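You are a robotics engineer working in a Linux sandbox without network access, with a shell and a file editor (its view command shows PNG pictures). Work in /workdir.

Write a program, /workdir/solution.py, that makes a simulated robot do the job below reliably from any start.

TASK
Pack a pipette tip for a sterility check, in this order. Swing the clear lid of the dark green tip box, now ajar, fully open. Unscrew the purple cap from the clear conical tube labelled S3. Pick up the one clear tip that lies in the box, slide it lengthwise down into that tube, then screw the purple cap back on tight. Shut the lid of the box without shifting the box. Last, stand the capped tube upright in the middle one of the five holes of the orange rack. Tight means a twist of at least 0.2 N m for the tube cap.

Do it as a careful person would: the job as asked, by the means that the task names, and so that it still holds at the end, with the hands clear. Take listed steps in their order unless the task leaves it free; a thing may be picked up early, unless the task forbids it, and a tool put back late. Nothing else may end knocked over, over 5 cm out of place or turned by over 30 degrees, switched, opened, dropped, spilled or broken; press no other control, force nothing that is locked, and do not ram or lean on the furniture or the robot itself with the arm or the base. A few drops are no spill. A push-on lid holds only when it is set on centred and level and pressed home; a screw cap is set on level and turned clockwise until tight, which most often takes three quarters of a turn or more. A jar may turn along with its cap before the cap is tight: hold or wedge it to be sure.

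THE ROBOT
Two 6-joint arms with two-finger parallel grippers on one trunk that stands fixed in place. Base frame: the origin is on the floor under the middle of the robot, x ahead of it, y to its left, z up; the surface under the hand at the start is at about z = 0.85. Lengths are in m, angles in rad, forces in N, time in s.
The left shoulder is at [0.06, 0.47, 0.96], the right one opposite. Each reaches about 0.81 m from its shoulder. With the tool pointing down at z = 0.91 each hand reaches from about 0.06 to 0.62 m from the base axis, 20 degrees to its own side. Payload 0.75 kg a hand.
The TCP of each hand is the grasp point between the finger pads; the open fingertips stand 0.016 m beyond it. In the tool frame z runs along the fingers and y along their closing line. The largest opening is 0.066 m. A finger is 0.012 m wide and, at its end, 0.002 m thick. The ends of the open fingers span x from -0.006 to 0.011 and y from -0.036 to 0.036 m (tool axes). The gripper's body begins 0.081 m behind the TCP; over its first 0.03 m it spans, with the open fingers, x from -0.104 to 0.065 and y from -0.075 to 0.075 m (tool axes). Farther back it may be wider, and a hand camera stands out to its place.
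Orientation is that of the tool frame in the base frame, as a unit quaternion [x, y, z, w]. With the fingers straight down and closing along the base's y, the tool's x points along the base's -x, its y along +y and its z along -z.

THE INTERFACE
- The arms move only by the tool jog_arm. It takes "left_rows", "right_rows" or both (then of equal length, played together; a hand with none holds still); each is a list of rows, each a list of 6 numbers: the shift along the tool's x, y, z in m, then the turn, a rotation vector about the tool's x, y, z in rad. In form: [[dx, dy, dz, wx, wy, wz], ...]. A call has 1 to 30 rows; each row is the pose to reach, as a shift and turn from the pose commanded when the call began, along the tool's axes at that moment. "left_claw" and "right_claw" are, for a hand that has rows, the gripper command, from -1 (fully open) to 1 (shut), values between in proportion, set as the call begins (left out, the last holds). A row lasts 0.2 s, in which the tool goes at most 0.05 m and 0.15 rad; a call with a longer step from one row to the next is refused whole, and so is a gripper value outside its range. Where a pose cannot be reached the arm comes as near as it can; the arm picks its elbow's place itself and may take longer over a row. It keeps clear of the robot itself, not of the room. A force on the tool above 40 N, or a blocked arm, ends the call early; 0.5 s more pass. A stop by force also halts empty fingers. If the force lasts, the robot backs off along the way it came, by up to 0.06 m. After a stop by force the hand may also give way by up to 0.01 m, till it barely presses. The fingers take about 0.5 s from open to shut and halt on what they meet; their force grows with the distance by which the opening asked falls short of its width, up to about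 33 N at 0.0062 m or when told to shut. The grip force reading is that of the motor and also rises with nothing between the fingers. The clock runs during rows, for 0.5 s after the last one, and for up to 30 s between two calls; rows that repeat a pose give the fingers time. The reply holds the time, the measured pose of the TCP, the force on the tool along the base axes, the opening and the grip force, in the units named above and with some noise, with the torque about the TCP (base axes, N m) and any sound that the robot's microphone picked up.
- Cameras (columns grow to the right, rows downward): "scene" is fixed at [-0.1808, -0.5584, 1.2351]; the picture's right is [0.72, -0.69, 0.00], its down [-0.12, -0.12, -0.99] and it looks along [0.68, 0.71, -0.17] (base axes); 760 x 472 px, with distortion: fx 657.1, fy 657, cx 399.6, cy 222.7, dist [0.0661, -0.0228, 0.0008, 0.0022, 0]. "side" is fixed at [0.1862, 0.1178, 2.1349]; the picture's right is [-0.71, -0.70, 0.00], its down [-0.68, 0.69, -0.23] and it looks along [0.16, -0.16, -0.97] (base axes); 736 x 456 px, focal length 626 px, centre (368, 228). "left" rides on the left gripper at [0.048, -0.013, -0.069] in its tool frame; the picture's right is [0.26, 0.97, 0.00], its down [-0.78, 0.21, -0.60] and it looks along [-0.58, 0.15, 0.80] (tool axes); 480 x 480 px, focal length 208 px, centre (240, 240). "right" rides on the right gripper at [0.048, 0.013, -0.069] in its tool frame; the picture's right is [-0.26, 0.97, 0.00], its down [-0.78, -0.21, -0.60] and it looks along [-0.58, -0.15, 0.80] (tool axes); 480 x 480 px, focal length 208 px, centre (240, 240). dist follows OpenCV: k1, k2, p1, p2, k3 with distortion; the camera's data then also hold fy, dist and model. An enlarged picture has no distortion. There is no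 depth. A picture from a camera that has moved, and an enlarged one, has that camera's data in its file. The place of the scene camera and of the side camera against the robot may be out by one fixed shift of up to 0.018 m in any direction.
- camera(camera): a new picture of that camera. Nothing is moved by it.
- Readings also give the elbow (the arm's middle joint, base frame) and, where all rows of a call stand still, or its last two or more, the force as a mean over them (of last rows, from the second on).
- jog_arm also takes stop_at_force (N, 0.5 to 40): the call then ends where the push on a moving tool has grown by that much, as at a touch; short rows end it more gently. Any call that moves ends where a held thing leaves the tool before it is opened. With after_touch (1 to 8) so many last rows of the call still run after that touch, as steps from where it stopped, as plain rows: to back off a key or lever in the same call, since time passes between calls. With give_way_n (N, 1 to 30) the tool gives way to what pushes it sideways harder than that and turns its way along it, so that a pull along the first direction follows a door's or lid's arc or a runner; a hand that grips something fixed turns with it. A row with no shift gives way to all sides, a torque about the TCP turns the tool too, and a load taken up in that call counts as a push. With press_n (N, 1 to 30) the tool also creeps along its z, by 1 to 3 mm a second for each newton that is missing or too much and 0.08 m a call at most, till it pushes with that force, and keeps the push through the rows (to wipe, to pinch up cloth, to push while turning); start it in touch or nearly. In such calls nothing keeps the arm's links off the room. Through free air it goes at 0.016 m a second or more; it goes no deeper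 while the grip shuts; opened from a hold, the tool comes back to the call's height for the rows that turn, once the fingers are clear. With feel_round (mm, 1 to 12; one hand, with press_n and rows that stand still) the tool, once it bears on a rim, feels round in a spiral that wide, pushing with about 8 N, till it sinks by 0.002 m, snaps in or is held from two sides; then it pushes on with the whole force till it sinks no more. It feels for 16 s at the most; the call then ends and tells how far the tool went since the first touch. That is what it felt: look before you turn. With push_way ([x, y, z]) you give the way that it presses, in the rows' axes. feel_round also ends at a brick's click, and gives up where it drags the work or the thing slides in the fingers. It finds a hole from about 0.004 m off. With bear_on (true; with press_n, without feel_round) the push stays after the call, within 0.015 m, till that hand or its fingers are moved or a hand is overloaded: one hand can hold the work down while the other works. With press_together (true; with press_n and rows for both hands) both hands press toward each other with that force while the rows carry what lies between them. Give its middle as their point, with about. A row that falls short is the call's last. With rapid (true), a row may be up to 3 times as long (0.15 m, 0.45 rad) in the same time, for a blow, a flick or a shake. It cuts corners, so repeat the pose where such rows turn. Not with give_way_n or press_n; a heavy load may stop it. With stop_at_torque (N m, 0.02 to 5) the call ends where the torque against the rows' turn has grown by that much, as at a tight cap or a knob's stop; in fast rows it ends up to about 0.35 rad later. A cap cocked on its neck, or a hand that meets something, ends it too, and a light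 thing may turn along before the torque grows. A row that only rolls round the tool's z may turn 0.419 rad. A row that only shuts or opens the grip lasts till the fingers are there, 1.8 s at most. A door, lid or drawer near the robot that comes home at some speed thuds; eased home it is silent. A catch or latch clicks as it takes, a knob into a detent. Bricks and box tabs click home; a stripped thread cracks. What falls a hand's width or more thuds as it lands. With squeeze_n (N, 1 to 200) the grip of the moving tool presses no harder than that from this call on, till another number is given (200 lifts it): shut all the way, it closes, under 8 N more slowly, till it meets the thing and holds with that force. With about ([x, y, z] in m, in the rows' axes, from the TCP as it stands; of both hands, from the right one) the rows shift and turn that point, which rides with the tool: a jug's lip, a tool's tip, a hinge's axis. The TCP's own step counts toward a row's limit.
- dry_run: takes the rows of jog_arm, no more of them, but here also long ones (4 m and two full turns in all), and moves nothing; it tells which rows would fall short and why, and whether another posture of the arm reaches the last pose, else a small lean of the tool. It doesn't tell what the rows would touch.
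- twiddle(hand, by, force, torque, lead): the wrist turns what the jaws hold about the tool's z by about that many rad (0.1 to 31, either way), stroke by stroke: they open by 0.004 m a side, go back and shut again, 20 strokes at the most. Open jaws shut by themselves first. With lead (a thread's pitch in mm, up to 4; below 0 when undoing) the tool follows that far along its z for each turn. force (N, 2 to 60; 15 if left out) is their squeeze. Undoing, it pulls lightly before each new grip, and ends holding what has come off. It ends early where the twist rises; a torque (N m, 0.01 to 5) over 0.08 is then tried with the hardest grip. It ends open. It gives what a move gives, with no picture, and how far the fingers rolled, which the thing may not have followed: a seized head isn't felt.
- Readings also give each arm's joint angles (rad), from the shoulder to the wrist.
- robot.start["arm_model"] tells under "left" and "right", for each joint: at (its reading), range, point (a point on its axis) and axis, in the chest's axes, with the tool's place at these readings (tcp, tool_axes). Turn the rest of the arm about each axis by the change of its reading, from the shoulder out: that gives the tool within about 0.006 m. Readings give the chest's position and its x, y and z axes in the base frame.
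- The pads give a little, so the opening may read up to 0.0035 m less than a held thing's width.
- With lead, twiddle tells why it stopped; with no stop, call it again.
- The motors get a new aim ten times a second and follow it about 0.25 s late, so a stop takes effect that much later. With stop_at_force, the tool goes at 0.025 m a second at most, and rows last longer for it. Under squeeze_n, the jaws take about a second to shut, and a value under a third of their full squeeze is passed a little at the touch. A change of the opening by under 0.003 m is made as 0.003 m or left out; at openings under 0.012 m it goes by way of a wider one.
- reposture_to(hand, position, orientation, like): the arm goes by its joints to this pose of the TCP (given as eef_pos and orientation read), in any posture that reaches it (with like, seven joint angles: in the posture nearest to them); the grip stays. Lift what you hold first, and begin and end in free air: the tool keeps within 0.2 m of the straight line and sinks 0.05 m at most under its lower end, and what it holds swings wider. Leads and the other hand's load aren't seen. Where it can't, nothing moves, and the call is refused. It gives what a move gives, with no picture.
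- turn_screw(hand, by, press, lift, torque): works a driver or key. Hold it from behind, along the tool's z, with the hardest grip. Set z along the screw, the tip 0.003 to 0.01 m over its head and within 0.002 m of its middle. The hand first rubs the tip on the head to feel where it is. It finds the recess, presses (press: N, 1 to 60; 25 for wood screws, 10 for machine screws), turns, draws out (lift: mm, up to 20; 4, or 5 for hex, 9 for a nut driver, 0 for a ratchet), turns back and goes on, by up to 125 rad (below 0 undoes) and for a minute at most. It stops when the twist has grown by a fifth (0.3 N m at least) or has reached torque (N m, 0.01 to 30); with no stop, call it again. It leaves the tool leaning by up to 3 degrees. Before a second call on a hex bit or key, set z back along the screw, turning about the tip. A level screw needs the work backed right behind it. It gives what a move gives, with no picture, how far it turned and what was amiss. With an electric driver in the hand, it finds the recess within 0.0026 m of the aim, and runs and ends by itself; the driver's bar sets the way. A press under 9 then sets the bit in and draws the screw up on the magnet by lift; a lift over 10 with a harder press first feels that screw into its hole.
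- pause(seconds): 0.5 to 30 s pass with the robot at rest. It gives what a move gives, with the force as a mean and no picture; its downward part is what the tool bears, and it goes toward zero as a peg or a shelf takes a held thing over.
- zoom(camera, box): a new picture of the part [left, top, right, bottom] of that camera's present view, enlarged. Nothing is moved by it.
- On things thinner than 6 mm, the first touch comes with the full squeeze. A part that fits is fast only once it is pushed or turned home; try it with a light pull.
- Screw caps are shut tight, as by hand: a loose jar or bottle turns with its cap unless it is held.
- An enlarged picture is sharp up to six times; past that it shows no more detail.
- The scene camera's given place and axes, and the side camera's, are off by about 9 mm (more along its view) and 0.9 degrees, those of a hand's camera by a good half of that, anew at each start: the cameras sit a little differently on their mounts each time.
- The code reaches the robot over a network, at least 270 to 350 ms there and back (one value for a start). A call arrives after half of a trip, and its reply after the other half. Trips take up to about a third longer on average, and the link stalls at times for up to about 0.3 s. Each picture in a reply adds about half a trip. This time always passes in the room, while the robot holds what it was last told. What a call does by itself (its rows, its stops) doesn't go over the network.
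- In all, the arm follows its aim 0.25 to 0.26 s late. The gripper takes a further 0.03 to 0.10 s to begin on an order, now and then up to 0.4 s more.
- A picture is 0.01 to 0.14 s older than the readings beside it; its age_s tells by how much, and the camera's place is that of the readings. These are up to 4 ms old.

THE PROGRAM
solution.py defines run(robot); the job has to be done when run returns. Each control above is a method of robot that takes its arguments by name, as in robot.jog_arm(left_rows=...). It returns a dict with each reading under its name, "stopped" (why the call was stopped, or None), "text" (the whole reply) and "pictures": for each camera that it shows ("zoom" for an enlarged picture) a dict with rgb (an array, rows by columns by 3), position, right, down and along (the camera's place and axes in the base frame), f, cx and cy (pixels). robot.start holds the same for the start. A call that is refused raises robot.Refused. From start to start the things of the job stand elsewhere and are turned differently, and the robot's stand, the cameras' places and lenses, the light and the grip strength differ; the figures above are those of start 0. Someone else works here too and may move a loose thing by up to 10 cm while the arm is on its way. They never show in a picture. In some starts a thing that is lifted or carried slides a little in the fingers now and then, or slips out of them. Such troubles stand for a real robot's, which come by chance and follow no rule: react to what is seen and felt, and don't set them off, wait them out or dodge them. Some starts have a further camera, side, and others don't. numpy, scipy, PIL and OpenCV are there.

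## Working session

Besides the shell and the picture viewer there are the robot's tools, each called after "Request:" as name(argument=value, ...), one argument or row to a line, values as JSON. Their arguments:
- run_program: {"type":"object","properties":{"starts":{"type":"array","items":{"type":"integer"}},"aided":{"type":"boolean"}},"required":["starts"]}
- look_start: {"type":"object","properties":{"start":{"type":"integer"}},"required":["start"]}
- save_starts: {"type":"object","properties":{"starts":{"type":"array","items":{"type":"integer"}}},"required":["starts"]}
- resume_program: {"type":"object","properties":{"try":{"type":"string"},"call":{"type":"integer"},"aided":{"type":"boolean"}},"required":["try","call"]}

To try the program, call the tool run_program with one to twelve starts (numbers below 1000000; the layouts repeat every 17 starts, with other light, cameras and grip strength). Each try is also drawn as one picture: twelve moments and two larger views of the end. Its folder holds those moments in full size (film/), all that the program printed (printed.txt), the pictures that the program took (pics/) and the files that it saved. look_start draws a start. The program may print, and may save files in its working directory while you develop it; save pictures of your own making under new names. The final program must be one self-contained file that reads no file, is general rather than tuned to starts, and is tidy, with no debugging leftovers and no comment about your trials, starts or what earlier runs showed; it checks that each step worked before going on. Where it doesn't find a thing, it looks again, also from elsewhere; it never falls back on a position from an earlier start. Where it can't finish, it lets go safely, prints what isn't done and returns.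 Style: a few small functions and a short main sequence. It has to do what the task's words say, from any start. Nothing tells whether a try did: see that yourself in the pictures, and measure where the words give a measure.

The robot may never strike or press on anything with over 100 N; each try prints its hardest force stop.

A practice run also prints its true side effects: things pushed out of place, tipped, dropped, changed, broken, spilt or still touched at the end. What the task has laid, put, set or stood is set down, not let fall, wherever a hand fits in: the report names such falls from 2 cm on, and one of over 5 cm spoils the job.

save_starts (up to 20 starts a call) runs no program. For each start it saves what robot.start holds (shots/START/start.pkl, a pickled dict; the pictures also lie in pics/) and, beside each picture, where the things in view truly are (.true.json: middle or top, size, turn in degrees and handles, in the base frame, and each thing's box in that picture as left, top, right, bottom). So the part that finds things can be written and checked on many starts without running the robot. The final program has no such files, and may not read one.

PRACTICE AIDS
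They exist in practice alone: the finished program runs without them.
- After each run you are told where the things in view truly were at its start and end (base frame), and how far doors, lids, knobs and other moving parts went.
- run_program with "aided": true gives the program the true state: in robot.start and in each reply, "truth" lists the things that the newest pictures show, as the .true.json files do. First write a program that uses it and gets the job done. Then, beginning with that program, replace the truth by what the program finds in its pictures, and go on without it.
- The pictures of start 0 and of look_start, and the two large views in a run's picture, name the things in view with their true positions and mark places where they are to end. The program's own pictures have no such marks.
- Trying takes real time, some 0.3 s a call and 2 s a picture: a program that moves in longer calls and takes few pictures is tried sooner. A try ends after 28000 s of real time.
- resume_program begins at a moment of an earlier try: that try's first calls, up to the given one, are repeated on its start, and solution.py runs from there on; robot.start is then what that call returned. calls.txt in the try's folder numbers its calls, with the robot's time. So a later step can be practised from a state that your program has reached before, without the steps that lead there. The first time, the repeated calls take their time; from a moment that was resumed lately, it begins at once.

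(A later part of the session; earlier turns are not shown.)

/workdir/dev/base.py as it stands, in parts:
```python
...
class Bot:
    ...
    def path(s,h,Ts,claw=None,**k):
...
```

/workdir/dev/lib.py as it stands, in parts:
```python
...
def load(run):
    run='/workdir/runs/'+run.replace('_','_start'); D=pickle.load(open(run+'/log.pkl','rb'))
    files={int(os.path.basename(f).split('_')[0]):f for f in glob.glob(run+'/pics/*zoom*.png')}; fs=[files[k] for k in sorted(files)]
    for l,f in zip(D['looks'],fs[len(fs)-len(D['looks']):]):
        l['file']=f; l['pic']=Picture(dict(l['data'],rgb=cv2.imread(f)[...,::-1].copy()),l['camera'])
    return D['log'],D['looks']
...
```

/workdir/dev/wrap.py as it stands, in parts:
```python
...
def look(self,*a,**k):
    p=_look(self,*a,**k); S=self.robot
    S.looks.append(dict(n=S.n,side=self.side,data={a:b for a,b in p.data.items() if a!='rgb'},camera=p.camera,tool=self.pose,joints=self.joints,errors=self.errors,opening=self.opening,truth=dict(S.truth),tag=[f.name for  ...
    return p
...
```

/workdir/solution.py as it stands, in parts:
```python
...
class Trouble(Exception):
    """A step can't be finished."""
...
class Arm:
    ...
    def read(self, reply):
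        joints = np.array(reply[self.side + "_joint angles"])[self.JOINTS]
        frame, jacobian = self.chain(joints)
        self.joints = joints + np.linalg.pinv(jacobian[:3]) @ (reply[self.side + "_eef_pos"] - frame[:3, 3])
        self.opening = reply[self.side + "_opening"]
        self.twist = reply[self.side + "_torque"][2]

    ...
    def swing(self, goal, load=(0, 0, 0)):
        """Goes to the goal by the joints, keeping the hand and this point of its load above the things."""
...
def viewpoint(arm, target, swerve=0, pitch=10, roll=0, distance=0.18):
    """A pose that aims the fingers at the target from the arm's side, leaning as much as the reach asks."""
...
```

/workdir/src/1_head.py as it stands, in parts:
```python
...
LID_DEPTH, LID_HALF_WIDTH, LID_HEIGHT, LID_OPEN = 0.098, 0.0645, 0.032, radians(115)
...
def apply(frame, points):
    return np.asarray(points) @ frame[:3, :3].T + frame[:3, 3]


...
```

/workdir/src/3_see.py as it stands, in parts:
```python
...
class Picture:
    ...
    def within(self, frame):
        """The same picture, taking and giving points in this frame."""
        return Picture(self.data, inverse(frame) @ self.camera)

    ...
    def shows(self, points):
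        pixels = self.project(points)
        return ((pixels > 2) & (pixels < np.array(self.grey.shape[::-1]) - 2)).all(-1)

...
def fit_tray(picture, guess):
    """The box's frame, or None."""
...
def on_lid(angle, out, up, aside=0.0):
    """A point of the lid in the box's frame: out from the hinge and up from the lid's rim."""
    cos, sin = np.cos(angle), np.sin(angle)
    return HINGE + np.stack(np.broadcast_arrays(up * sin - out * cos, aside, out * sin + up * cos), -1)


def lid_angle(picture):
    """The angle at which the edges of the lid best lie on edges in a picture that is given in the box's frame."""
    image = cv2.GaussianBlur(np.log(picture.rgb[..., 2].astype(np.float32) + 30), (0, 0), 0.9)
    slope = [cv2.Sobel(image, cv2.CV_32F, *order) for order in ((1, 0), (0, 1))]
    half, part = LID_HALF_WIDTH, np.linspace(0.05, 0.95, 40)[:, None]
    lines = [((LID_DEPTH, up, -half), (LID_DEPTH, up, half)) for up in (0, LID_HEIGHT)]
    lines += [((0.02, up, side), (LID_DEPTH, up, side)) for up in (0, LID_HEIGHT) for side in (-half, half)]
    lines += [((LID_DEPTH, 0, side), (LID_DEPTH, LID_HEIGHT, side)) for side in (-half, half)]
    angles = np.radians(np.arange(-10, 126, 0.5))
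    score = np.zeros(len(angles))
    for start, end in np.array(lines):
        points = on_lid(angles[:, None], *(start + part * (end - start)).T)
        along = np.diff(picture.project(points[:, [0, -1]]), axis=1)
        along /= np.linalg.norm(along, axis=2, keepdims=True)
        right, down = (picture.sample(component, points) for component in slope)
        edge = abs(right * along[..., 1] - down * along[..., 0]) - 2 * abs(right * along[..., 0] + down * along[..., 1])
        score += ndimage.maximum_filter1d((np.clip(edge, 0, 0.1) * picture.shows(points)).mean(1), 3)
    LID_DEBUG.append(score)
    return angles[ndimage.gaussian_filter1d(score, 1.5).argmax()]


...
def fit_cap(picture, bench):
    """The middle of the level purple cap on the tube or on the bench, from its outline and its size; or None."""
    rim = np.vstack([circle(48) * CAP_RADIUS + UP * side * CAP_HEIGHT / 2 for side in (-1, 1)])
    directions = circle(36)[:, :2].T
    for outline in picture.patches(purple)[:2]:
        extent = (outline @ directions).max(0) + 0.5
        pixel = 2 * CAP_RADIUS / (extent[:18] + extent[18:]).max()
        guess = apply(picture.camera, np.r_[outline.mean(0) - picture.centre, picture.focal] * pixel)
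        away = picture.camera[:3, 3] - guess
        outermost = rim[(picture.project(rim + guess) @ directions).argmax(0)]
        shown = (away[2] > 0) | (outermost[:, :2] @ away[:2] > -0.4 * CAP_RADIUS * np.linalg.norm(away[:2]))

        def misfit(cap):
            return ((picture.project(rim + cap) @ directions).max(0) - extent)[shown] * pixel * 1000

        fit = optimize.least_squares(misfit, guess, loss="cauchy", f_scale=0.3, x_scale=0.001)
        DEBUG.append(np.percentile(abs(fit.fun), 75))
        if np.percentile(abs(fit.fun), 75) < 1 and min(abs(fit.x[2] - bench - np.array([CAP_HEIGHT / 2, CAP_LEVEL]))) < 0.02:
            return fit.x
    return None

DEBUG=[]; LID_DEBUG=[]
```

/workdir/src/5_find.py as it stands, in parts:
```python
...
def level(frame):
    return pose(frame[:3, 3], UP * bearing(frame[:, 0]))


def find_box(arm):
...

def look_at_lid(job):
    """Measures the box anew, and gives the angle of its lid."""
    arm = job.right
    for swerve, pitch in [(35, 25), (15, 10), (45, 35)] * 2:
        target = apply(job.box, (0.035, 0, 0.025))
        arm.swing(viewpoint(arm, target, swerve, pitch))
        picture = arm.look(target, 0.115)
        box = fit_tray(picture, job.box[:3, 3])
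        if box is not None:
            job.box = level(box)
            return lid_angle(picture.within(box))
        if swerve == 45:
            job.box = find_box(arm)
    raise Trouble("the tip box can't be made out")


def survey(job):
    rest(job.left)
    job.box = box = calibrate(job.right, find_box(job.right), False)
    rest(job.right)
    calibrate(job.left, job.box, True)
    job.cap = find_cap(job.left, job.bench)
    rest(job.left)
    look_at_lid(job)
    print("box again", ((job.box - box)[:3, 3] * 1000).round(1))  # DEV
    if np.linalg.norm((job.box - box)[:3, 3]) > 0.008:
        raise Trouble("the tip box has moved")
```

```bash
cd /workdir && cat src/7_tube.py src/8_main.py
```

```text
# ---------------------------------------------------------------- taking hold and letting go

def hold(arm, width, name, force=200):
    arm.source = arm.pose
    arm.grip(0, force)
    check_hold(arm, width, name)


def check_hold(arm, width, name):
    if not -0.005 < arm.opening - width < 0.003:
        raise Trouble(f"the {arm.side} hand hasn't got {name}")


def draw_back(arm):
    arm.go(moved(arm.pose, UP * 0.008) @ pose((0, 0, -0.055)), 0.02)


def let_go(arm, width):
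    """Opens the fingers a little, draws them back and opens them fully."""
    arm.grip(width + 0.018)
    arm.source = None
    draw_back(arm)
    arm.grip(OPEN)


def let_go_of_cap(job, arm):
    """The light cap may cling to one finger; then it is taken again and let go anew."""
    for _ in range(4):
        arm.grip(2 * CAP_RADIUS + 0.018)
        cap = fit_cap(arm.look(apply(arm.pose, (0, 0, 0.011)), 0.04), job.bench)
        if cap is None or abs(apply(inverse(arm.pose), cap)[1]) < 0.0065:
            break
        print("clings", end=" ")  # DEV
        arm.grip(0, 5)
    let_go(arm, 2 * CAP_RADIUS)


def back_off(arm):
    """Sets down what the hand still holds where it belongs, and takes the hand away."""
    if arm.source is not None and arm.opening > 0.003:
        if np.linalg.norm(arm.pose[:2, 3] - arm.source[:2, 3]) > 0.015:
            arm.follow(between(arm.pose, moved(arm.pose, UP * 0.07)))
            arm.swing(moved(arm.source, UP * 0.06), (0, 0, CAP_LEVEL))
        arm.follow(between(arm.pose, arm.source, 0.004))
    with suppress(Trouble):
        if arm.source is not None:
            let_go(arm, arm.opening)
        elif arm.pose[2, 3] < HEADROOM:
            draw_back(arm)
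    rest(arm)


def over_cap(arm, cap, lean, heading=None):
    """The pose in which the fingertips hold the cap."""
    heading = bearing(cap - arm.shoulder) if heading is None else heading
    return hand_pose(cap, heading, lean) @ pose((-0.003 * (lean > 0), 0, -0.011 + 0.004 * np.sin(lean)))


def least_lean(arm, places):
    """The least lean at which the hand reaches the cap at all these places."""
    for lean in np.radians(np.arange(0, 60, 3)):
        if all(arm.reaches(over_cap(arm, place, lean)) for place in places):
            return lean
    raise Trouble(f"the tube is out of the {arm.side} arm's reach")


def take_cap(job, arm, grasp_at, force=200):
    """Grips the cap in the pose that grasp_at gives for its place; gives how far the hand is off that pose."""
    arm.swing(moved(grasp_at(job.cap), UP * 0.06))
    sight_cap(job, arm)
    arm.grip(0.05)
    arm.go(moved(grasp_at(job.cap), UP * 0.022), 0.0025)
    arm.go(grasp_at(job.cap), 0.0016, 0.008)
    hold(arm, 2 * CAP_RADIUS, "the cap", force)
    offset = inverse(grasp_at(job.cap)) @ arm.pose
    offset[1, 3] = 0
    return offset


# ---------------------------------------------------------------- the tube

def work_place(job):
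    """The place before the box that is nearest to the tube, and where both hands can work on it."""
    near = apply(inverse(job.box), job.cap)
    x = near[0] if -0.155 < near[0] < -0.117 else -0.13
    for y in np.arange(max(near[1], 0.04), -0.1, -0.005):
        place = apply(job.box, (x, y, near[2]))
        if job.right.reaches(hand_pose(place + UP * 0.05, 0)):
            return place
    raise Trouble("there is no place for the tube that both hands reach")


def carry_tube(arm, hand_at, corners):
    """Takes the tube, which is held by its cap, through these places of the cap."""
    for corner in corners:
        arm.follow(between(arm.pose, hand_at(corner), 0.01))
        check_hold(arm, 2 * CAP_RADIUS, "the tube")


def move_tube(job, place):
    """Stands the tube at another place on the bench."""
    def hand_at(cap):
        return over_cap(arm, cap, lean) @ offset

    arm = job.left
    lean = least_lean(arm, [job.cap + UP * 0.06, place + UP * 0.06])
    offset = take_cap(job, arm, lambda cap: over_cap(arm, cap, lean))
    place = np.r_[place[:2], job.cap[2]]
    carry_tube(arm, hand_at, np.array([job.cap, (place[0], *job.cap[1:]), place]) + UP * 0.012)
    arm.go(hand_at(place + UP * 0.006), 0.002, 0.004)
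    arm.go(hand_at(place - UP * 0.001), 0.003, 0.002)
    job.cap = place
    let_go_of_cap(job, arm)
    sight_cap(job, arm)


def bring_tube_near(job):
    arm, place = job.left, work_place(job)
    if np.linalg.norm(place - job.cap) > 0.008:
        return move_tube(job, place)
    arm.swing(moved(over_cap(arm, job.cap, least_lean(arm, [job.cap + UP * 0.06])), UP * 0.06))
    sight_cap(job, arm, 0.008)


def hold_tube(job):
    """The left hand takes the standing tube from the side."""
    def grasp_at(cap):
        return hand_pose(cap - UP * 0.035, bearing(cap - arm.shoulder), radians(87)) @ pose((0, 0, -0.005))

    arm = job.left
    bring_tube_near(job)
    arm.swing(moved(grasp_at(job.cap) @ pose((0, 0, -0.07)), UP * 0.02))
    sight_cap(job, arm, 0.015)
    arm.grip(0.055)
    arm.go(grasp_at(job.cap) @ pose((0, 0, -0.035)), 0.0025)
    arm.go(grasp_at(job.cap), 0.0016, 0.008)
    hold(arm, 2 * TUBE_RADIUS, "the tube")
    arm.bear_down(0.005)
    job.seat = job.cap


def release_tube(job):
    job.seat_in_hand = None
    back_off(job.left)


def find_hole(arm, hole, foot):
    """Brings the tube's foot, given in the hand's frame, into the hole: by sight, and anew if it bears on the rim."""
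    upright = arm.pose
    for tries in range(12):
        arm.go(moved(upright, hole + UP * 0.004 - apply(upright, foot)), 0.0012, 0.004)
        seen = fit_foot(arm.look(hole, 0.04), apply(arm.pose, foot))
        if seen is None:
            raise Trouble("the tube's foot isn't over the rack")
        foot = apply(inverse(arm.pose), seen)
        if np.linalg.norm((seen - hole)[:2]) < 0.0012 + 0.0003 * tries:
            arm.follow(between(arm.pose, moved(arm.pose, hole - UP * 0.008 - seen), 0.002))
            print("depth", tries, ((apply(arm.pose, foot) - hole) * 1000).round(1))  # DEV
            if apply(arm.pose, foot)[2] < hole[2] - 0.004:
                return moved(upright, hole - apply(upright, foot))
    raise Trouble("the tube doesn't go into the hole")


def put_tube_in_rack(job, rack):
    """Carries the tube low over the bench as far as the way is free, and lowers it into the middle hole."""
    arm, above = job.left, rack[:3, 3] + UP * (CAP_LEVEL + 0.012)
    way_is_free = job.cap[0] < apply(rack, RACK_HOLES)[:, 0].min() - 0.05
    corner = np.array([job.cap[0], above[1] if way_is_free else job.cap[1], job.cap[2] + 0.012])
    if way_is_free and least_lean(arm, [job.cap + UP * 0.06]) > MOST_LEAN:
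        move_tube(job, corner)
    lean = least_lean(arm, [job.cap + UP * 0.06, above])
    offset = take_cap(job, arm, lambda cap: over_cap(arm, cap, lean))
    foot = apply(inverse(over_cap(arm, job.cap, lean) @ offset), (*job.cap[:2], max(job.bench, job.cap[2] - CAP_LEVEL)))
    corner[2] = job.cap[2] + 0.012
    carry_tube(arm, lambda cap: over_cap(arm, cap, lean) @ offset, [job.cap + UP * 0.012, corner, (*corner[:2], above[2]), above])
    arm.source = moved(find_hole(arm, rack[:3, 3], foot), UP * (RACK_FLOOR - RACK_HEIGHT - 0.001))
    job.cap = rack[:3, 3] + UP * IN_RACK
    arm.go(arm.source, 0.003, 0.005)
    let_go_of_cap(job, arm)
    sight_cap(job, arm)


def stand_tube_in_rack(job):
    arm = job.left
    for _ in range(3):
        arm.swing(viewpoint(arm, apply(job.box, (0.03, 0.22, -0.035)), distance=0.2))
        rack = find_rack(arm, job.bench + RACK_HEIGHT)
        print("rack", np.round(DEBUG[-1], 2), ((rack[:3, 3] + UP * IN_RACK - job.cap) * 1000).round(1))  # DEV
        if np.linalg.norm(rack[:3, 3] + UP * IN_RACK - job.cap) < 0.008:
            return rest(arm)
        put_tube_in_rack(job, rack)
    raise Trouble("the tube doesn't stand in the middle hole")


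# ---------------------------------------------------------------- the cap

def upright_on(job, cap, heading=0):
    """The pose of the upright right hand on the cap, at this heading from that of its arm."""
    return over_cap(job.right, cap, 0, bearing(cap - job.right.shoulder) + heading)


def regrip_cap(job, heading, height):
    job.right.grip(0.046)
    job.right.go(upright_on(job, job.seat + UP * height, heading), 0.002)
    hold(job.right, 2 * CAP_RADIUS, "the cap")


def turn_cap(arm, angle, rise):
    """Turns the upright hand counter-clockwise and raises it."""
    arm.follow(between(arm.pose, moved(arm.pose, UP * rise) @ pose(turn=-UP * angle), angle=0.13))


def loosen_cap(job):
    """The last stroke bears down, so that the cap stays on the neck when it comes free."""
    job.cap = job.seat
    take_cap(job, job.right, lambda cap: upright_on(job, cap, -STROKE))
    job.seat = job.cap
    for stroke, rise in enumerate((0.0004, 0.0004, -0.0004)):
        if stroke:
            regrip_cap(job, -STROKE, 0.002 * stroke)
        for _ in range(4):
            turn_cap(job.right, STROKE / 4, rise)
    let_go_of_cap(job, job.right)


def lift_cap_off(job):
    """Pulls with a light grip, which slips before the tube is lifted."""
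    arm, job.cap = job.right, job.seat + UP * THREAD
    take_cap(job, arm, lambda cap: upright_on(job, cap), 8)
    job.seat = seat = job.cap - UP * THREAD
    arm.follow(between(arm.pose, moved(arm.pose, UP * 0.02), 0.003))
    if job.seat[2] > seat[2] + 0.006 or arm.pose[2, 3] < arm.source[2, 3] + 0.012:
        raise Trouble("the cap doesn't come off")
    arm.grip(0, 14)
    check_hold(arm, 2 * CAP_RADIUS, "the cap")


def lay_cap_down(job):
    arm = job.right
    job.cap = apply(job.box, (-0.135, apply(inverse(job.box), job.seat)[1] - 0.14, CAP_HEIGHT / 2 - TRAY_HEIGHT))
    arm.source = goal = over_cap(arm, job.cap, 0, bearing(job.box[:, 0]))
    arm.go(moved(goal, UP * 0.135), 0.01)
    arm.go(moved(goal, UP * 0.015))
    arm.go(goal, 0.002, 0.004)
    let_go_of_cap(job, arm)
    sight_cap(job, arm)


def unscrew_cap(job):
    """Does nothing if the cap is off already."""
    if job.cap[2] > job.bench + CAP_LEVEL / 2:
        loosen_cap(job)
        lift_cap_off(job)
        lay_cap_down(job)


def set_cap_on_tube(job):
    """Touches the rim off centre, looks from below where the mouth is, and sets the cap on till it sinks past the rim."""
    arm, aside = job.right, job.left.pose[:3, 2] * -0.005
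    offset = take_cap(job, arm, lambda cap: over_cap(arm, cap, 0, bearing(job.box[:, 0])))
    arm.go(moved(arm.pose, UP * 0.135), 0.01)
    arm.go(upright_on(job, job.seat + UP * 0.025) @ offset)
    aim, rim = moved(upright_on(job, job.seat + UP * 0.008) @ offset, aside), 0
    for _ in range(9):
        check_hold(arm, 2 * CAP_RADIUS, "the cap")
        arm.go(moved(aim, UP * 0.005), 0.0013)
        arm.follow(between(arm.pose, moved(aim, -UP * 0.007), 0.003))
        touch = arm.pose[:3, 3]
        print("poke", ((arm.pose - aim)[:3, 3] * 1000).round(1), end=" ")  # DEV
        if touch[2] < rim - 0.0025:
            arm.source, job.cap = arm.pose, job.seat
            return
        shift = fit_cap_on_rim(job.left.look(job.seat, 0.04), job.seat + UP * 0.003)
        print("shift", shift if shift is None else (shift[:2] * 1000).round(1), end=" ")  # DEV
        if shift is None:
            raise Trouble("the cap isn't over the tube")
        arm.follow(between(arm.pose, moved(arm.pose, UP * 0.005), 0.003))
        if rim or np.linalg.norm(shift) > 0.003:
            rim = max(rim, touch[2])
            aim[:3, 3] = *(touch + shift)[:2], rim
        else:
            aim = moved(aim, aside)
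    raise Trouble("the cap doesn't go onto the tube")


def tighten_cap(job):
    """Turns till the twist is well over what is asked, or stays over it while the fingers slip; gives the angle."""
    arm, twists = job.right, []
    for part in range(25):
        if part and part % 5 == 0:
            regrip_cap(job, 0, THREAD * max(1 - part / 11, 0))
        turn_cap(arm, -STROKE / 5, -0.0015 if part < 5 else -0.0005)
        twists.append((arm.twist - job.left.twist) / 2)
        if twists[-1] > 1.6 * TIGHT or sum(twist > 1.1 * TIGHT for twist in twists) == 3:
            print("tight", part, np.round(twists[-4:], 2))  # DEV
            return len(twists) * STROKE / 5
    raise Trouble("the cap doesn't get tight")


def screw_cap_on(job):
    unscrew_cap(job)
    set_cap_on_tube(job)
    if tighten_cap(job) < radians(250):
        raise Trouble("the cap sits askew")
    job.cap = job.seat
    let_go_of_cap(job, job.right)
    rest(job.right)


# ---------------------------------------------------------------- the tip

def over_tip(arm, tip):
    """The pose in which the fingertips stand on both sides of the tip's wide end, just clear of the ground."""
    point = apply(tip, (0.009, 0, 0))
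    for lean in np.radians(np.arange(0, 40, 2)):
        hand = hand_pose(point, bearing(point - arm.shoulder), lean)
        hand = hand @ pose(turn=UP * bearing(tip[:3, 0] @ hand[:3, :3]))
        depth = TIP_RADIUS - 0.0008 - abs(hand[2, :2]) @ (0.005, 0.009)
        grasp = hand @ pose((-0.003, 0, depth - FINGER_END))
        if arm.reaches(grasp):
            return grasp
    raise Trouble("the tip is out of reach")


def find_tip(job):
    look_at_lid(job)
    arm, target = job.right, apply(job.box, (-0.015, -0.01, 0))
    for swerve, pitch, roll in (0, 5, -50), (30, 10, 0), (-20, 15, 0):
        arm.swing(viewpoint(arm, target, swerve, pitch, roll, 0.11))
        picture = arm.look(target, 0.085)
        box = fit_tray(picture, job.box[:3, 3])
        tip = None if box is None else fit_tip(picture.within(box))
        if tip is not None:
            return level(box @ tip)
    raise Trouble("the tip isn't to be seen")


def pick_tip(job):
    """Gives the tip's frame in that of the right hand."""
    arm, tip = job.right, find_tip(job)
    grasp = over_tip(arm, tip)
    arm.swing(grasp @ pose((0, 0, -0.06)))
    arm.grip(0.018)
    arm.go(grasp @ pose((0, 0, -0.015)), 0.002)
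    arm.go(grasp, 0.0012, 0.005)
    hold(arm, 2 * TIP_RADIUS, "the tip", 12)
    held = inverse(arm.pose) @ tip
    arm.go(arm.pose @ pose((0, 0, -0.04)), 0.01, 0.008)
    check_hold(arm, 2 * TIP_RADIUS, "the tip")
    return pose(held[:3, 3] * (1, 0, 1), (0, np.arctan2(-held[2, 0], held[0, 0]), 0))


def tip_is_in_tube(job):
    """From above, the filter of the tip shows as a dark spot in the tube's mouth."""
    arm = job.right
    for pitch in 36, 33, 39:
        arm.swing(hand_pose(job.seat + UP * 0.04, bearing(job.seat - arm.shoulder), radians(pitch), radians(165)))
        spots = dark_spots(arm.look(job.seat, 0.02), job.seat - UP * 0.02, FILTER_RADIUS, 0.05)
        if (np.linalg.norm((spots - job.seat)[:, :2], axis=1) < 0.011).any():
            return True
    return False


def slide_tip_in(job):
    def with_point_at(height):
        end = job.seat + UP * (0.003 + height + TIP_LENGTH)
        return hand_pose(end, bearing(end - arm.shoulder), np.pi / 2) @ inverse(held)

    arm, before = job.right, job.left.look(job.seat + UP * 0.04, 0.07)
    held = pick_tip(job)
    arm.swing(with_point_at(0.03), apply(held, (TIP_LENGTH, 0, 0)))
    arm.go(with_point_at(0.02), 0.002)
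    check_hold(arm, 2 * TIP_RADIUS, "the tip")
    swing = fit_swing(before, job.left.look(job.seat + UP * 0.04, 0.07), arm.pose @ held)
    print("swing", np.degrees(swing), end=" ")  # DEV
    if abs(swing) > radians(5):
        held = held @ pose(turn=(0, swing, 0))
        arm.go(with_point_at(0.02), 0.002)
    arm.go(with_point_at(0.026 - TIP_LENGTH), 0.0025, 0.008)
    check_hold(arm, 2 * TIP_RADIUS, "the tip")
    let_go(arm, 2 * TIP_RADIUS)


def pack_tip(job):
    rest(job.right)
    slide_tip_in(job)
    if not tip_is_in_tube(job):
        raise Trouble("the tip isn't in the tube")
    rest(job.right)

# ---------------------------------------------------------------- the job

def make_room(job):
    """Takes the hands away, all but one that steadies the tube."""
    back_off(job.right)
    if job.seat_in_hand is None:
        back_off(job.left)


def attempt(job, step):
    """Whether the step gets done in a few tries."""
    for tries in range(5):
        try:
            if tries:
                make_room(job)
            step(job)
            return True
        except (Trouble, job.robot.Refused) as trouble:
            print(f"{step.__name__}: {trouble}")
    return False


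def give_up(job):
    for arm in (job.right, job.left):
        with suppress(Trouble, job.robot.Refused):
            back_off(arm)


STEPS = [survey, open_lid, hold_tube, unscrew_cap, pack_tip, screw_cap_on, release_tube, shut_lid, stand_tube_in_rack]


def run(robot):
    job = Job(robot)
    for done, step in enumerate(STEPS):
        if not attempt(job, step):
            print("Not done:", ", ".join(left.__name__.replace("_", " ") for left in STEPS[done:]))
            return give_up(job)
```

```bash
cd /workdir && cat dev/lib.py | head -80; cat dev/wrap.py; cat dev/x10.py; cat dev/x5.py; ls runs/026_start454; cat runs/026_start454/printed.txt | head -40
```

```text
import glob,json,sys,pickle,time,os
for _f in sorted(glob.glob('/workdir/src/[0-9]*.py')): exec(compile(open(_f).read(),_f,'exec'))
np.set_printoptions(precision=4, suppress=True, linewidth=170)
sys.path.append('/workdir'); from mont import mont
class Fake:
    def __init__(s,start): s.start=start
def shot(n):
    d=pickle.load(open(f'/workdir/shots/{n}/start.pkl','rb')); th={}
    for f in glob.glob(f'/workdir/shots/{n}/pics/*.true.json'):
        for t in json.load(open(f))['things']: th[t['name']]=t
    return d,th
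def draw(im,pic,P,col=(0,0,255),closed=False,s=1):
    cv2.polylines(im,[((pic.project(np.asarray(P))*s-0.5)*16).astype(np.int32)],closed,col,1,cv2.LINE_AA,4)
def load(run):
    run='/workdir/runs/'+run.replace('_','_start'); D=pickle.load(open(run+'/log.pkl','rb'))
    files={int(os.path.basename(f).split('_')[0]):f for f in glob.glob(run+'/pics/*zoom*.png')}; fs=[files[k] for k in sorted(files)]
    for l,f in zip(D['looks'],fs[len(fs)-len(D['looks']):]):
        l['file']=f; l['pic']=Picture(dict(l['data'],rgb=cv2.imread(f)[...,::-1].copy()),l['camera'])
    return D['log'],D['looks']
def bgr(l,s=1): 
    im=l['pic'].rgb[...,::-1].copy(); im=cv2.resize(im,None,fx=s,fy=s,interpolation=cv2.INTER_CUBIC); cv2.putText(im,'%d %s'%(l['n'],l['tag'][-1]),(4,14),0,0.5,(0,0,255),1); return im
def hand_cloud(op,d=0.0015):
    P=[]
    for s in np.arange(0,0.097,d):
        hx=min(0.006+0.35*s,0.028) if s<0.078 else 0.022; cx=0.003*max(0,1-s/0.06); t=min(0.002+0.43*s,0.027); i=0.07*s
        xs=np.arange(-hx,hx+1e-4,d)+cx; ys=np.arange(i,t+1e-4,d)
        for sg in(-1,1):
            for y in(i,t): P+=[(x,sg*(op/2+y),0.016-s) for x in xs]
            for x in(xs[0],cx+hx): P+=[(x,sg*(op/2+y),0.016-s) for y in ys]
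    def box(lo,hi): 
        g=np.stack(np.meshgrid(*[np.linspace(a,b,int((b-a)/0.004)+2) for a,b in zip(lo,hi)]),-1).reshape(-1,3); return list(g[((g==lo)|(g==hi)).any(1)])
    P+=box((-0.022,-0.075,-0.1),(0.022,0.075,-0.08))+box((-0.04,-0.075,-0.106),(0.04,0.075,-0.098))+box((0.04,-0.027,-0.102),(0.066,0.027,-0.078))+box((-0.125,-0.025,-0.146),(-0.04,0.025,-0.1))+box((-0.04,-0.025,-0.22),(0.02,0.025,-0.1))
    return np.array(P)
def sdbox(P,lo,hi):
    q=np.maximum(np.array(lo)-P,P-np.array(hi)); return np.linalg.norm(np.maximum(q,0),axis=-1)+np.minimum(q.max(-1),0)
def in_lid(P,a):
    r=P-HINGE; return np.c_[-r[:,0]*np.cos(a)+r[:,2]*np.sin(a),r[:,1],r[:,0]*np.sin(a)+r[:,2]*np.cos(a)]
def restore(run,name):
    c=pickle.load(open('/workdir/runs/%s/ck_%s.pkl'%(run.replace('_','_start'),name),'rb')); J=Job.__new__(Job)
    for k,v in c['state'].items():
        if k in('left','right'): a=Arm.__new__(Arm); vars(a).update(v); v=a
        setattr(J,k,v)
    return J
# ================= development hooks
import pickle, glob, time, traceback
np.set_printoptions(precision=4, suppress=True, linewidth=170)
MAIN=('tip box','tip box lid','sample tube','tube cap','fresh pipette tip','tube rack')
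class Spy:
    def __init__(s, robot):
        s.r=robot; s.start=robot.start; s.Refused=robot.Refused; s.n=0; s.log=[]; s.looks=[]; s.last=robot.start; s.truth={}; s.take(robot.start)
    def take(s,r):
        for t in r.get('truth',[]): s.truth[t['name']]=t
    def __getattr__(s,name):
        def f(**k):
            try: r=getattr(s.r,name)(**k)
            except s.Refused as e: s.log.append((s.n,'refused',k,dict(why=str(e)))); raise
            s.n+=1; s.take(r)
            if 'left_eef_pos' in r: s.last=r
            s.log.append((s.n,name,k,dict({a:b for a,b in r.items() if a not in('pictures','truth')},truth={t['name']:t for t in r.get('truth',[]) if t['name'] in MAIN})))
            ex=[x.strip() for x in r['text'].replace(';','\n').split('\n') if x and not x.startswith(('left','right','chest','clock'))]; ex=[x for x in ex if 'joints allow' not in x and 'stops so far' not in x]
            if ex and name!='zoom' and ex!=['heard: click']: print('  #%d'%s.n,'; '.join(ex)[:200])
            return r
        return f
_look=Arm.look
def look(self,*a,**k):
    p=_look(self,*a,**k); S=self.robot
    S.looks.append(dict(n=S.n,side=self.side,data={a:b for a,b in p.data.items() if a!='rgb'},camera=p.camera,tool=self.pose,joints=self.joints,errors=self.errors,opening=self.opening,truth=dict(S.truth),tag=[f.name for f in traceback.extract_stack()[-5:-1]],job={k:v for k,v in vars(JOB).items() if not isinstance(v,(Arm,Spy))},other=self.other.pose))
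    return p
Arm.look=look
_follow=Arm.follow
def follow(self,poses,**k):
    q0=self.joints; s0=self.trim; r=_follow(self,poses,**k); g=self.solve(poses[-1],self.joints)
    self.robot.log.append((self.robot.n,'follow',{},dict(side=self.side,q0=q0,sag=s0,goal=g,q=self.joints,rows=len(poses),miss=(self.pose[:3,3]-poses[-1][:3,3])*1000,prev=self.solve(poses[-2],g) if len(poses)>1 else q0)))
    return r
Arm.follow=follow
_fit=fit_errors
def fit_errors(arm,views,box,known):
    e,b,m=_fit(arm,views,box,known)
    if len(views)>=6 and m.max()>1.5: print('  cal',arm.side,m.round(1))
    return e,b,m
def T(name,key='centre'): return JOB.left.robot.truth.get(name,{}).get(key)
def key_of(r): return (round(r['clock'],1),tuple(r['left_eef_pos']),tuple(r['right_eef_pos']))
def checkpoint(name):
    S=JOB.left.robot; r=S.pause(seconds=0.5); JOB.left.read(r); JOB.right.read(r)
    st={k:({a:b for a,b in vars(v).items() if a not in('robot','other')} if isinstance(v,Arm) else v) for k,v in vars(JOB).items() if k!='robot'}
    pickle.dump(dict(key=key_of(r),name=name,state=st,n=S.n),open('ck_%s.pkl'%name,'wb'))
    print('=%d'%S.n,end=' ')
def drive(robot,steps):
    global JOB
    S=Spy(robot); first=0
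    if robot.start['clock']>0:
        def gap(c): k=key_of(robot.start); return abs(c['key'][0]-k[0])*0.001+np.abs(np.subtract(c['key'][1:],k[1:])).max()
        c=min((pickle.load(open(f,'rb')) for f in sorted(glob.glob('/workdir/runs/*/ck_*.pkl'))[::-1]),key=gap); print('resume',c['name'],gap(c))
        JOB=Job.__new__(Job); JOB.robot=S; S.n=c['n']
        for k,v in c['state'].items():
            if k in('left','right'): a=Arm.__new__(Arm); vars(a).update(v); a.robot=S; v=a
            setattr(JOB,k,v)
        JOB.left.other,JOB.right.other=JOB.right,JOB.left
        first=[f.__name__ for f in steps].index(c['name'])+1
    else: JOB=Job(S)
    try:
        for f in steps[first:]:
            if not attempt(JOB,f): print('GAVE UP',f.__name__); give_up(JOB); break
            checkpoint(f.__name__)
    except Exception: traceback.print_exc(file=__import__('sys').stdout)
    finally: pickle.dump(dict(log=S.log,looks=S.looks),open('log.pkl','wb'))
rng=None; done=set()
def kick(lo=0.03,hi=0.09):
    a=rng.uniform(0,2*np.pi); return np.array([np.cos(a),np.sin(a),0])*rng.uniform(lo,hi)
def once(key):
    if key in done: return False
    done.add(key); return True
def before(f,act):
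    def g(job):
        if once(f.__name__): act(job)
        return f(job)
    g.__name__=f.__name__; return g
def kick_cap(job): d=kick(); job.cap=job.cap+d; print('[cap %s]'%(d*1000).round(),end=' ')
def kick_box(job): d=kick(); job.box=moved(job.box,d)@pose(turn=UP*rng.uniform(-.2,.2)); print('[box %s]'%(d*1000).round(),end=' ')
_ptr=put_tube_in_rack
def put_tube_in_rack(job,rack):
    if once('rack'): d=kick(0.01,0.08); rack=moved(rack,d); print('[rack %s]'%(d*1000).round(),end=' ')
    return _ptr(job,rack)
_f2=Arm.follow
def follow2(self,poses):
    r=_f2(self,poses); st=[f.name for f in traceback.extract_stack()]
    hit={0:'carry_tube' in st, 1:'pick_tip' in st and self.source is not None, 2:'set_cap_on_tube' in st and self.source is not None}.get(SLIP,False)
    if hit and once('slip'):
        print('[slip %d]'%SLIP,end=' '); self.grip(self.opening+0.01); self.grip(0)
    return r
Arm.follow=follow2
def run(robot):
    global rng,SLIP
    rng=np.random.default_rng(int(abs(robot.start['left_eef_pos'][0]*1e4+robot.start['right_eef_pos'][1]*1e6))); SLIP=int(rng.integers(5))
    drive(robot,[survey,before(open_lid,kick_box),before(hold_tube,kick_cap),unscrew_cap,pack_tip,before(screw_cap_on,kick_cap),release_tube,before(shut_lid,kick_box),before(stand_tube_in_rack,kick_cap)])
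def run(robot): drive(robot,STEPS)
calls.txt
ck_hold_tube.pkl
ck_open_lid.pkl
ck_pack_tip.pkl
ck_release_tube.pkl
ck_screw_cap_on.pkl
ck_shut_lid.pkl
ck_stand_tube_in_rack.pkl
ck_survey.pkl
ck_unscrew_cap.pkl
film
film.png
log.pkl
pics
printed.txt
solution.py
box again [-0.1  0.1  0.4]
=62 [box [46.  7.  0.]] =108 [cap [-24.  59.   0.]] hold_tube: the cap isn't where it was
=150 =205 [slip 1] pack_tip: the right hand hasn't got the tip
swing -2.5 =274 [cap [-74. -35.   0.]] screw_cap_on: the cap isn't where it was
poke [ 0.7  0.3 -1. ] shift [ 1.8 -4.2] poke [ 0.9  0.4 -4.4] tight 11 [0.05 0.01 0.26 0.34]
=334 =342 [box [73. 42.  0.]] =403 [cap [-29.  12.   0.]] rack [0.78 0.12] [162.9 140.5   2.3]
[rack [ -7. -26.   0.]] stand_tube_in_rack: the cap isn't where it was
rack [0.81 0.11] [135.  146.7   4.7]
depth 1 [-0.3  0.5 -8.2]
rack [0.65 0.13] [-2.1  1.2  0.3]
=453 
```

```bash
cd /workdir && cat > dev/t34.py <<'E'
from lib import *
log,looks=load(sys.argv[1])
for l in looks:
    if 'look_at_lid' in l['tag']:
        box=fit_tray(l['pic'],l['job']['box'][:3,3])
        tl=l['truth'].get('tip box lid',{})
        if box is None: print(l['n'],None); continue
        a=lid_angle(l['pic'].within(box))
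        corners=apply(box,on_lid(a,LID_DEPTH,LID_HEIGHT,np.array([-LID_HALF_WIDTH,LID_HALF_WIDTH])))
        print(l['n'],np.degrees(a),((box-l['job']['box'])[:3,3]*1000).round(1),l['pic'].shows(corners),{k:v for k,v in tl.items() if k in('open','angle','opened','turn','joint','centre')})
E
cd dev && python3 t34.py 026_454; python3 - <<'E'
import sys; sys.path.insert(0,'/workdir/dev')
from lib import *
log,looks=load('026_454')
print(looks[20]['truth'].get('tip box lid'))
E
```

```text
61 29.000000000000004 [-0.1  0.1  0.4] [ True  True] {'centre': [0.437, -0.15, 0.972]}
65 69.5 [-45.7  -6.8   0.3] [ True  True] {'centre': [0.437, -0.15, 0.972]}
78 13.0 [42.3 -2.6 -0.1] [ True  True] {'centre': [0.468, -0.153, 0.961]}
92 105.5 [11.3 -0.3 -0.2] [ True  True] {'centre': [0.559, -0.16, 0.969]}
105 114.00000000000001 [0.7 0.2 0. ] [ True  True] {'centre': [0.566, -0.161, 0.963]}
212 114.00000000000001 [-0.  -0.2 -0. ] [ True  True] {'centre': [0.566, -0.161, 0.963]}
239 114.00000000000001 [-0.1  0.1  0.2] [ True  True] {'centre': [0.566, -0.161, 0.963]}
345 None
348 None
351 None
352 None
355 None
356 113.5 [-73.4 -41.7  -0.6] [ True  True] {'centre': [0.566, -0.161, 0.963]}
359 114.00000000000001 [0.6 0.3 0.5] [ True  True] {'centre': [0.566, -0.161, 0.963]}
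387 63.0 [-0.  -0.1 -0. ] [ True  True] {'centre': [0.521, -0.157, 0.983]}
400 2.0 [-0.1 -0.2  0. ] [False  True] {'centre': [0.473, -0.152, 0.95]}
{'name': 'tip box lid', 'centre': [0.559, -0.16, 0.969], 'handles': [[0.547, -0.159, 1.024]], 'moves': 'turns', 'axis': [0.09, 1.0, 0.0], 'pivot': [0.523, -0.157, 0.927], 'now': 106.4, 'shut_open': [0.0, 115.0]}
```

```bash
cd /workdir && cp -r src old/src_026 && python3 - <<'E'
import re
p='src/5_find.py'; s=open(p).read()
old=s[s.index('def look_at_lid'):s.index('def survey')]
new='''def look_at_lid(job):
    """Measures the box anew, and gives the angle of its lid from a picture that is centred on the box."""
    arm = job.right
    for swerve, pitch in [(35, 25), (35, 25), (15, 10), (45, 35)] * 2:
        target = apply(job.box, (0.035, 0, 0.025))
        arm.swing(viewpoint(arm, target, swerve, pitch))
        picture = arm.look(target, 0.115)
        box = fit_tray(picture, job.box[:3, 3])
        if box is not None:
            shift, job.box = np.linalg.norm((box - job.box)[:3, 3]), level(box)
            if shift < 0.012:
                return lid_angle(picture.within(box))
        elif swerve == 45:
            job.box = find_box(arm)
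    raise Trouble("the tip box can't be made out")


'''
open(p,'w').write(s.replace(old,new))
p='src/3_see.py'; s=open(p).read()
s=s.replace('    LID_DEBUG.append(score)\n','    LID_DEBUG.append(score)  # DEV\n').replace('    DEBUG.append(score)\n','    DEBUG.append(score)  # DEV\n').replace('DEBUG.append(np.percentile(abs(fit.fun), 75))\n','DEBUG.append(np.percentile(abs(fit.fun), 75))  # DEV\n')
s=s.replace('\nDEBUG=[]; LID_DEBUG=[]','\nDEBUG=[]; LID_DEBUG=[]  # DEV\n')
open(p,'w').write(s)
E
tail -c 200 src/3_see.py | cat -A | tail -8
cat > b.sh <<'E'
#!/bin/bash
cd /workdir
if [ -z "$1" ]; then
python3 - <<'P'
import glob
parts=["".join(l for l in open(f) if "# DEV" not in l).strip("\n") for f in sorted(glob.glob("src/[0-9]*.py"))]
open("solution.py","w").write("\n\n\n".join(parts)+"\n")
P
else cat src/[0-9]*.py dev/wrap.py dev/$1.py > solution.py; fi; python3 -m py_compile solution.py && echo built
E
./b.sh; grep -n "DEBUG\|DEV\|print(\|open(\|pickle\|truth" solution.py; wc -l solution.py; python3 -m pyflakes solution.py 2>&1 | head; awk 'length>130' solution.py | wc -l; awk 'length>120' solution.py | wc -l
```

```text
        if np.percentile(abs(fit.fun), 75) < 1 and min(abs(fit.x[2] - bench - np.array([CAP_HEIGHT / 2, CAP_LEVEL]))) < 0.02:$
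            return fit.x$
    return None$
$
DEBUG=[]; LID_DEBUG=[]  # DEV$
$
$
built
1202:            print(f"{step.__name__}: {trouble}")
1219:            print("Not done:", ", ".join(left.__name__.replace("_", " ") for left in STEPS[done:]))
1220 solution.py
python3.13: No module named pyflakes
1
11
```

```bash
cd /workdir && python3 - <<'E'
import ast,collections
src=open('solution.py').read(); t=ast.parse(src)
uses=collections.Counter()
for n in ast.walk(t):
    if isinstance(n,ast.Name) and isinstance(n.ctx,ast.Load): uses[n.id]+=1
    if isinstance(n,ast.Attribute) and isinstance(n.ctx,ast.Load): uses[n.attr]+=1
for n in ast.walk(t):
    if isinstance(n,(ast.FunctionDef,ast.ClassDef)) and not uses[n.name]: print('unused def',n.name)
    if isinstance(n,ast.Name) and isinstance(n.ctx,ast.Store) and not uses[n.id]: print('unused name',n.id,n.lineno)
    if isinstance(n,ast.Attribute) and isinstance(n.ctx,ast.Store) and not uses[n.attr]: print('unused attr',n.attr,n.lineno)
    if isinstance(n,(ast.Import,ast.ImportFrom)):
        for a in n.names:
            if not uses[a.asname or a.name]: print('unused import',a.name)
# unused locals
for f in ast.walk(t):
    if isinstance(f,ast.FunctionDef):
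        st={n.id for n in ast.walk(f) if isinstance(n,ast.Name) and isinstance(n.ctx,ast.Store)}|{a.arg for a in f.args.args}
        ld={n.id for n in ast.walk(f) if isinstance(n,ast.Name) and isinstance(n.ctx,ast.Load)}
        if st-ld-{'_'}: print(f.name,st-ld)
print(sorted(((f.end_lineno-f.lineno+1,f.name) for f in ast.walk(t) if isinstance(f,ast.FunctionDef)),reverse=True)[:8])
E
awk 'length>120 {print NR": "$0}' solution.py; for s in 1000 1001 1002 1003 1004 1005 1006 1007 1008 1009 1010 1011; do echo -n "$((s%17)) "; done
```

```text
unused def run
unused def __init__
unused def __init__
unused def __init__
unused name _ 768
unused name _ 789
unused name _ 827
unused name _ 982
unused name _ 1060
unused name _ 138
unused name _ 1017
unused name _ 456
unused name _ 456
[(25, 'set_cap_on_tube'), (20, 'swing'), (19, 'fit_cap'), (18, 'match_holes'), (18, 'lid_angle'), (17, 'slide_tip_in'), (17, 'put_tube_in_rack'), (17, 'follow')]
247:             reply = self.call("reposture_to", hand=self.side, position=frame[:3, 3].tolist(), like=np.insert(aim, 2, 0).tolist(),
417:         lambda v: (picture.project(apply(box @ pose(v[:3], v[3:]), holes)) - pixels).ravel(), np.zeros(6), loss="soft_l1").x
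455:         match = cv2.filter2D(image.astype(np.float32), -1, weights / weights[weights > 0].sum(), borderType=cv2.BORDER_CONSTANT)
511:         return np.clip(0.5 - np.maximum(abs(points[..., 1]) - radius, abs(points[..., 0]) - TIP_LENGTH / 2) / 0.001, 0, 1)
528:     points = np.array([apply(tip @ pose(turn=(0, angle, 0)), np.linspace((0.03, 0, 0), (0.075, 0, 0), 40)) for angle in angles])
551:         if np.percentile(abs(fit.fun), 75) < 1 and min(abs(fit.x[2] - bench - np.array([CAP_HEIGHT / 2, CAP_LEVEL]))) < 0.02:
632:     for place in [None, (0.36, 0.12 * side, 1.17), (0.25, 0.08 * side, 1.17), (0.42, 0.25 * side, 1.17), (0.24, 0.22 * side, 1.2)]:
727:     push = [moved(hand, on_lid(a, 0.065, 0.031)) @ pose((0.003, 0, -FINGER_END)) for a in np.radians([103, 109, 115, 116])]
778:     arm, touch = job.left, job.box @ hand_pose((-0.026, 0.042, 0.007), radians(-80), radians(56)) @ pose((0, 0, -FINGER_END))
972:     carry_tube(arm, lambda cap: over_cap(arm, cap, lean) @ offset, [job.cap + UP * 0.012, corner, (*corner[:2], above[2]), above])
1054:     """Touches the rim off centre, looks from below where the mouth is, and sets the cap on till it sinks past the rim."""
14 15 16 0 1 2 3 4 5 6 7 8 
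```

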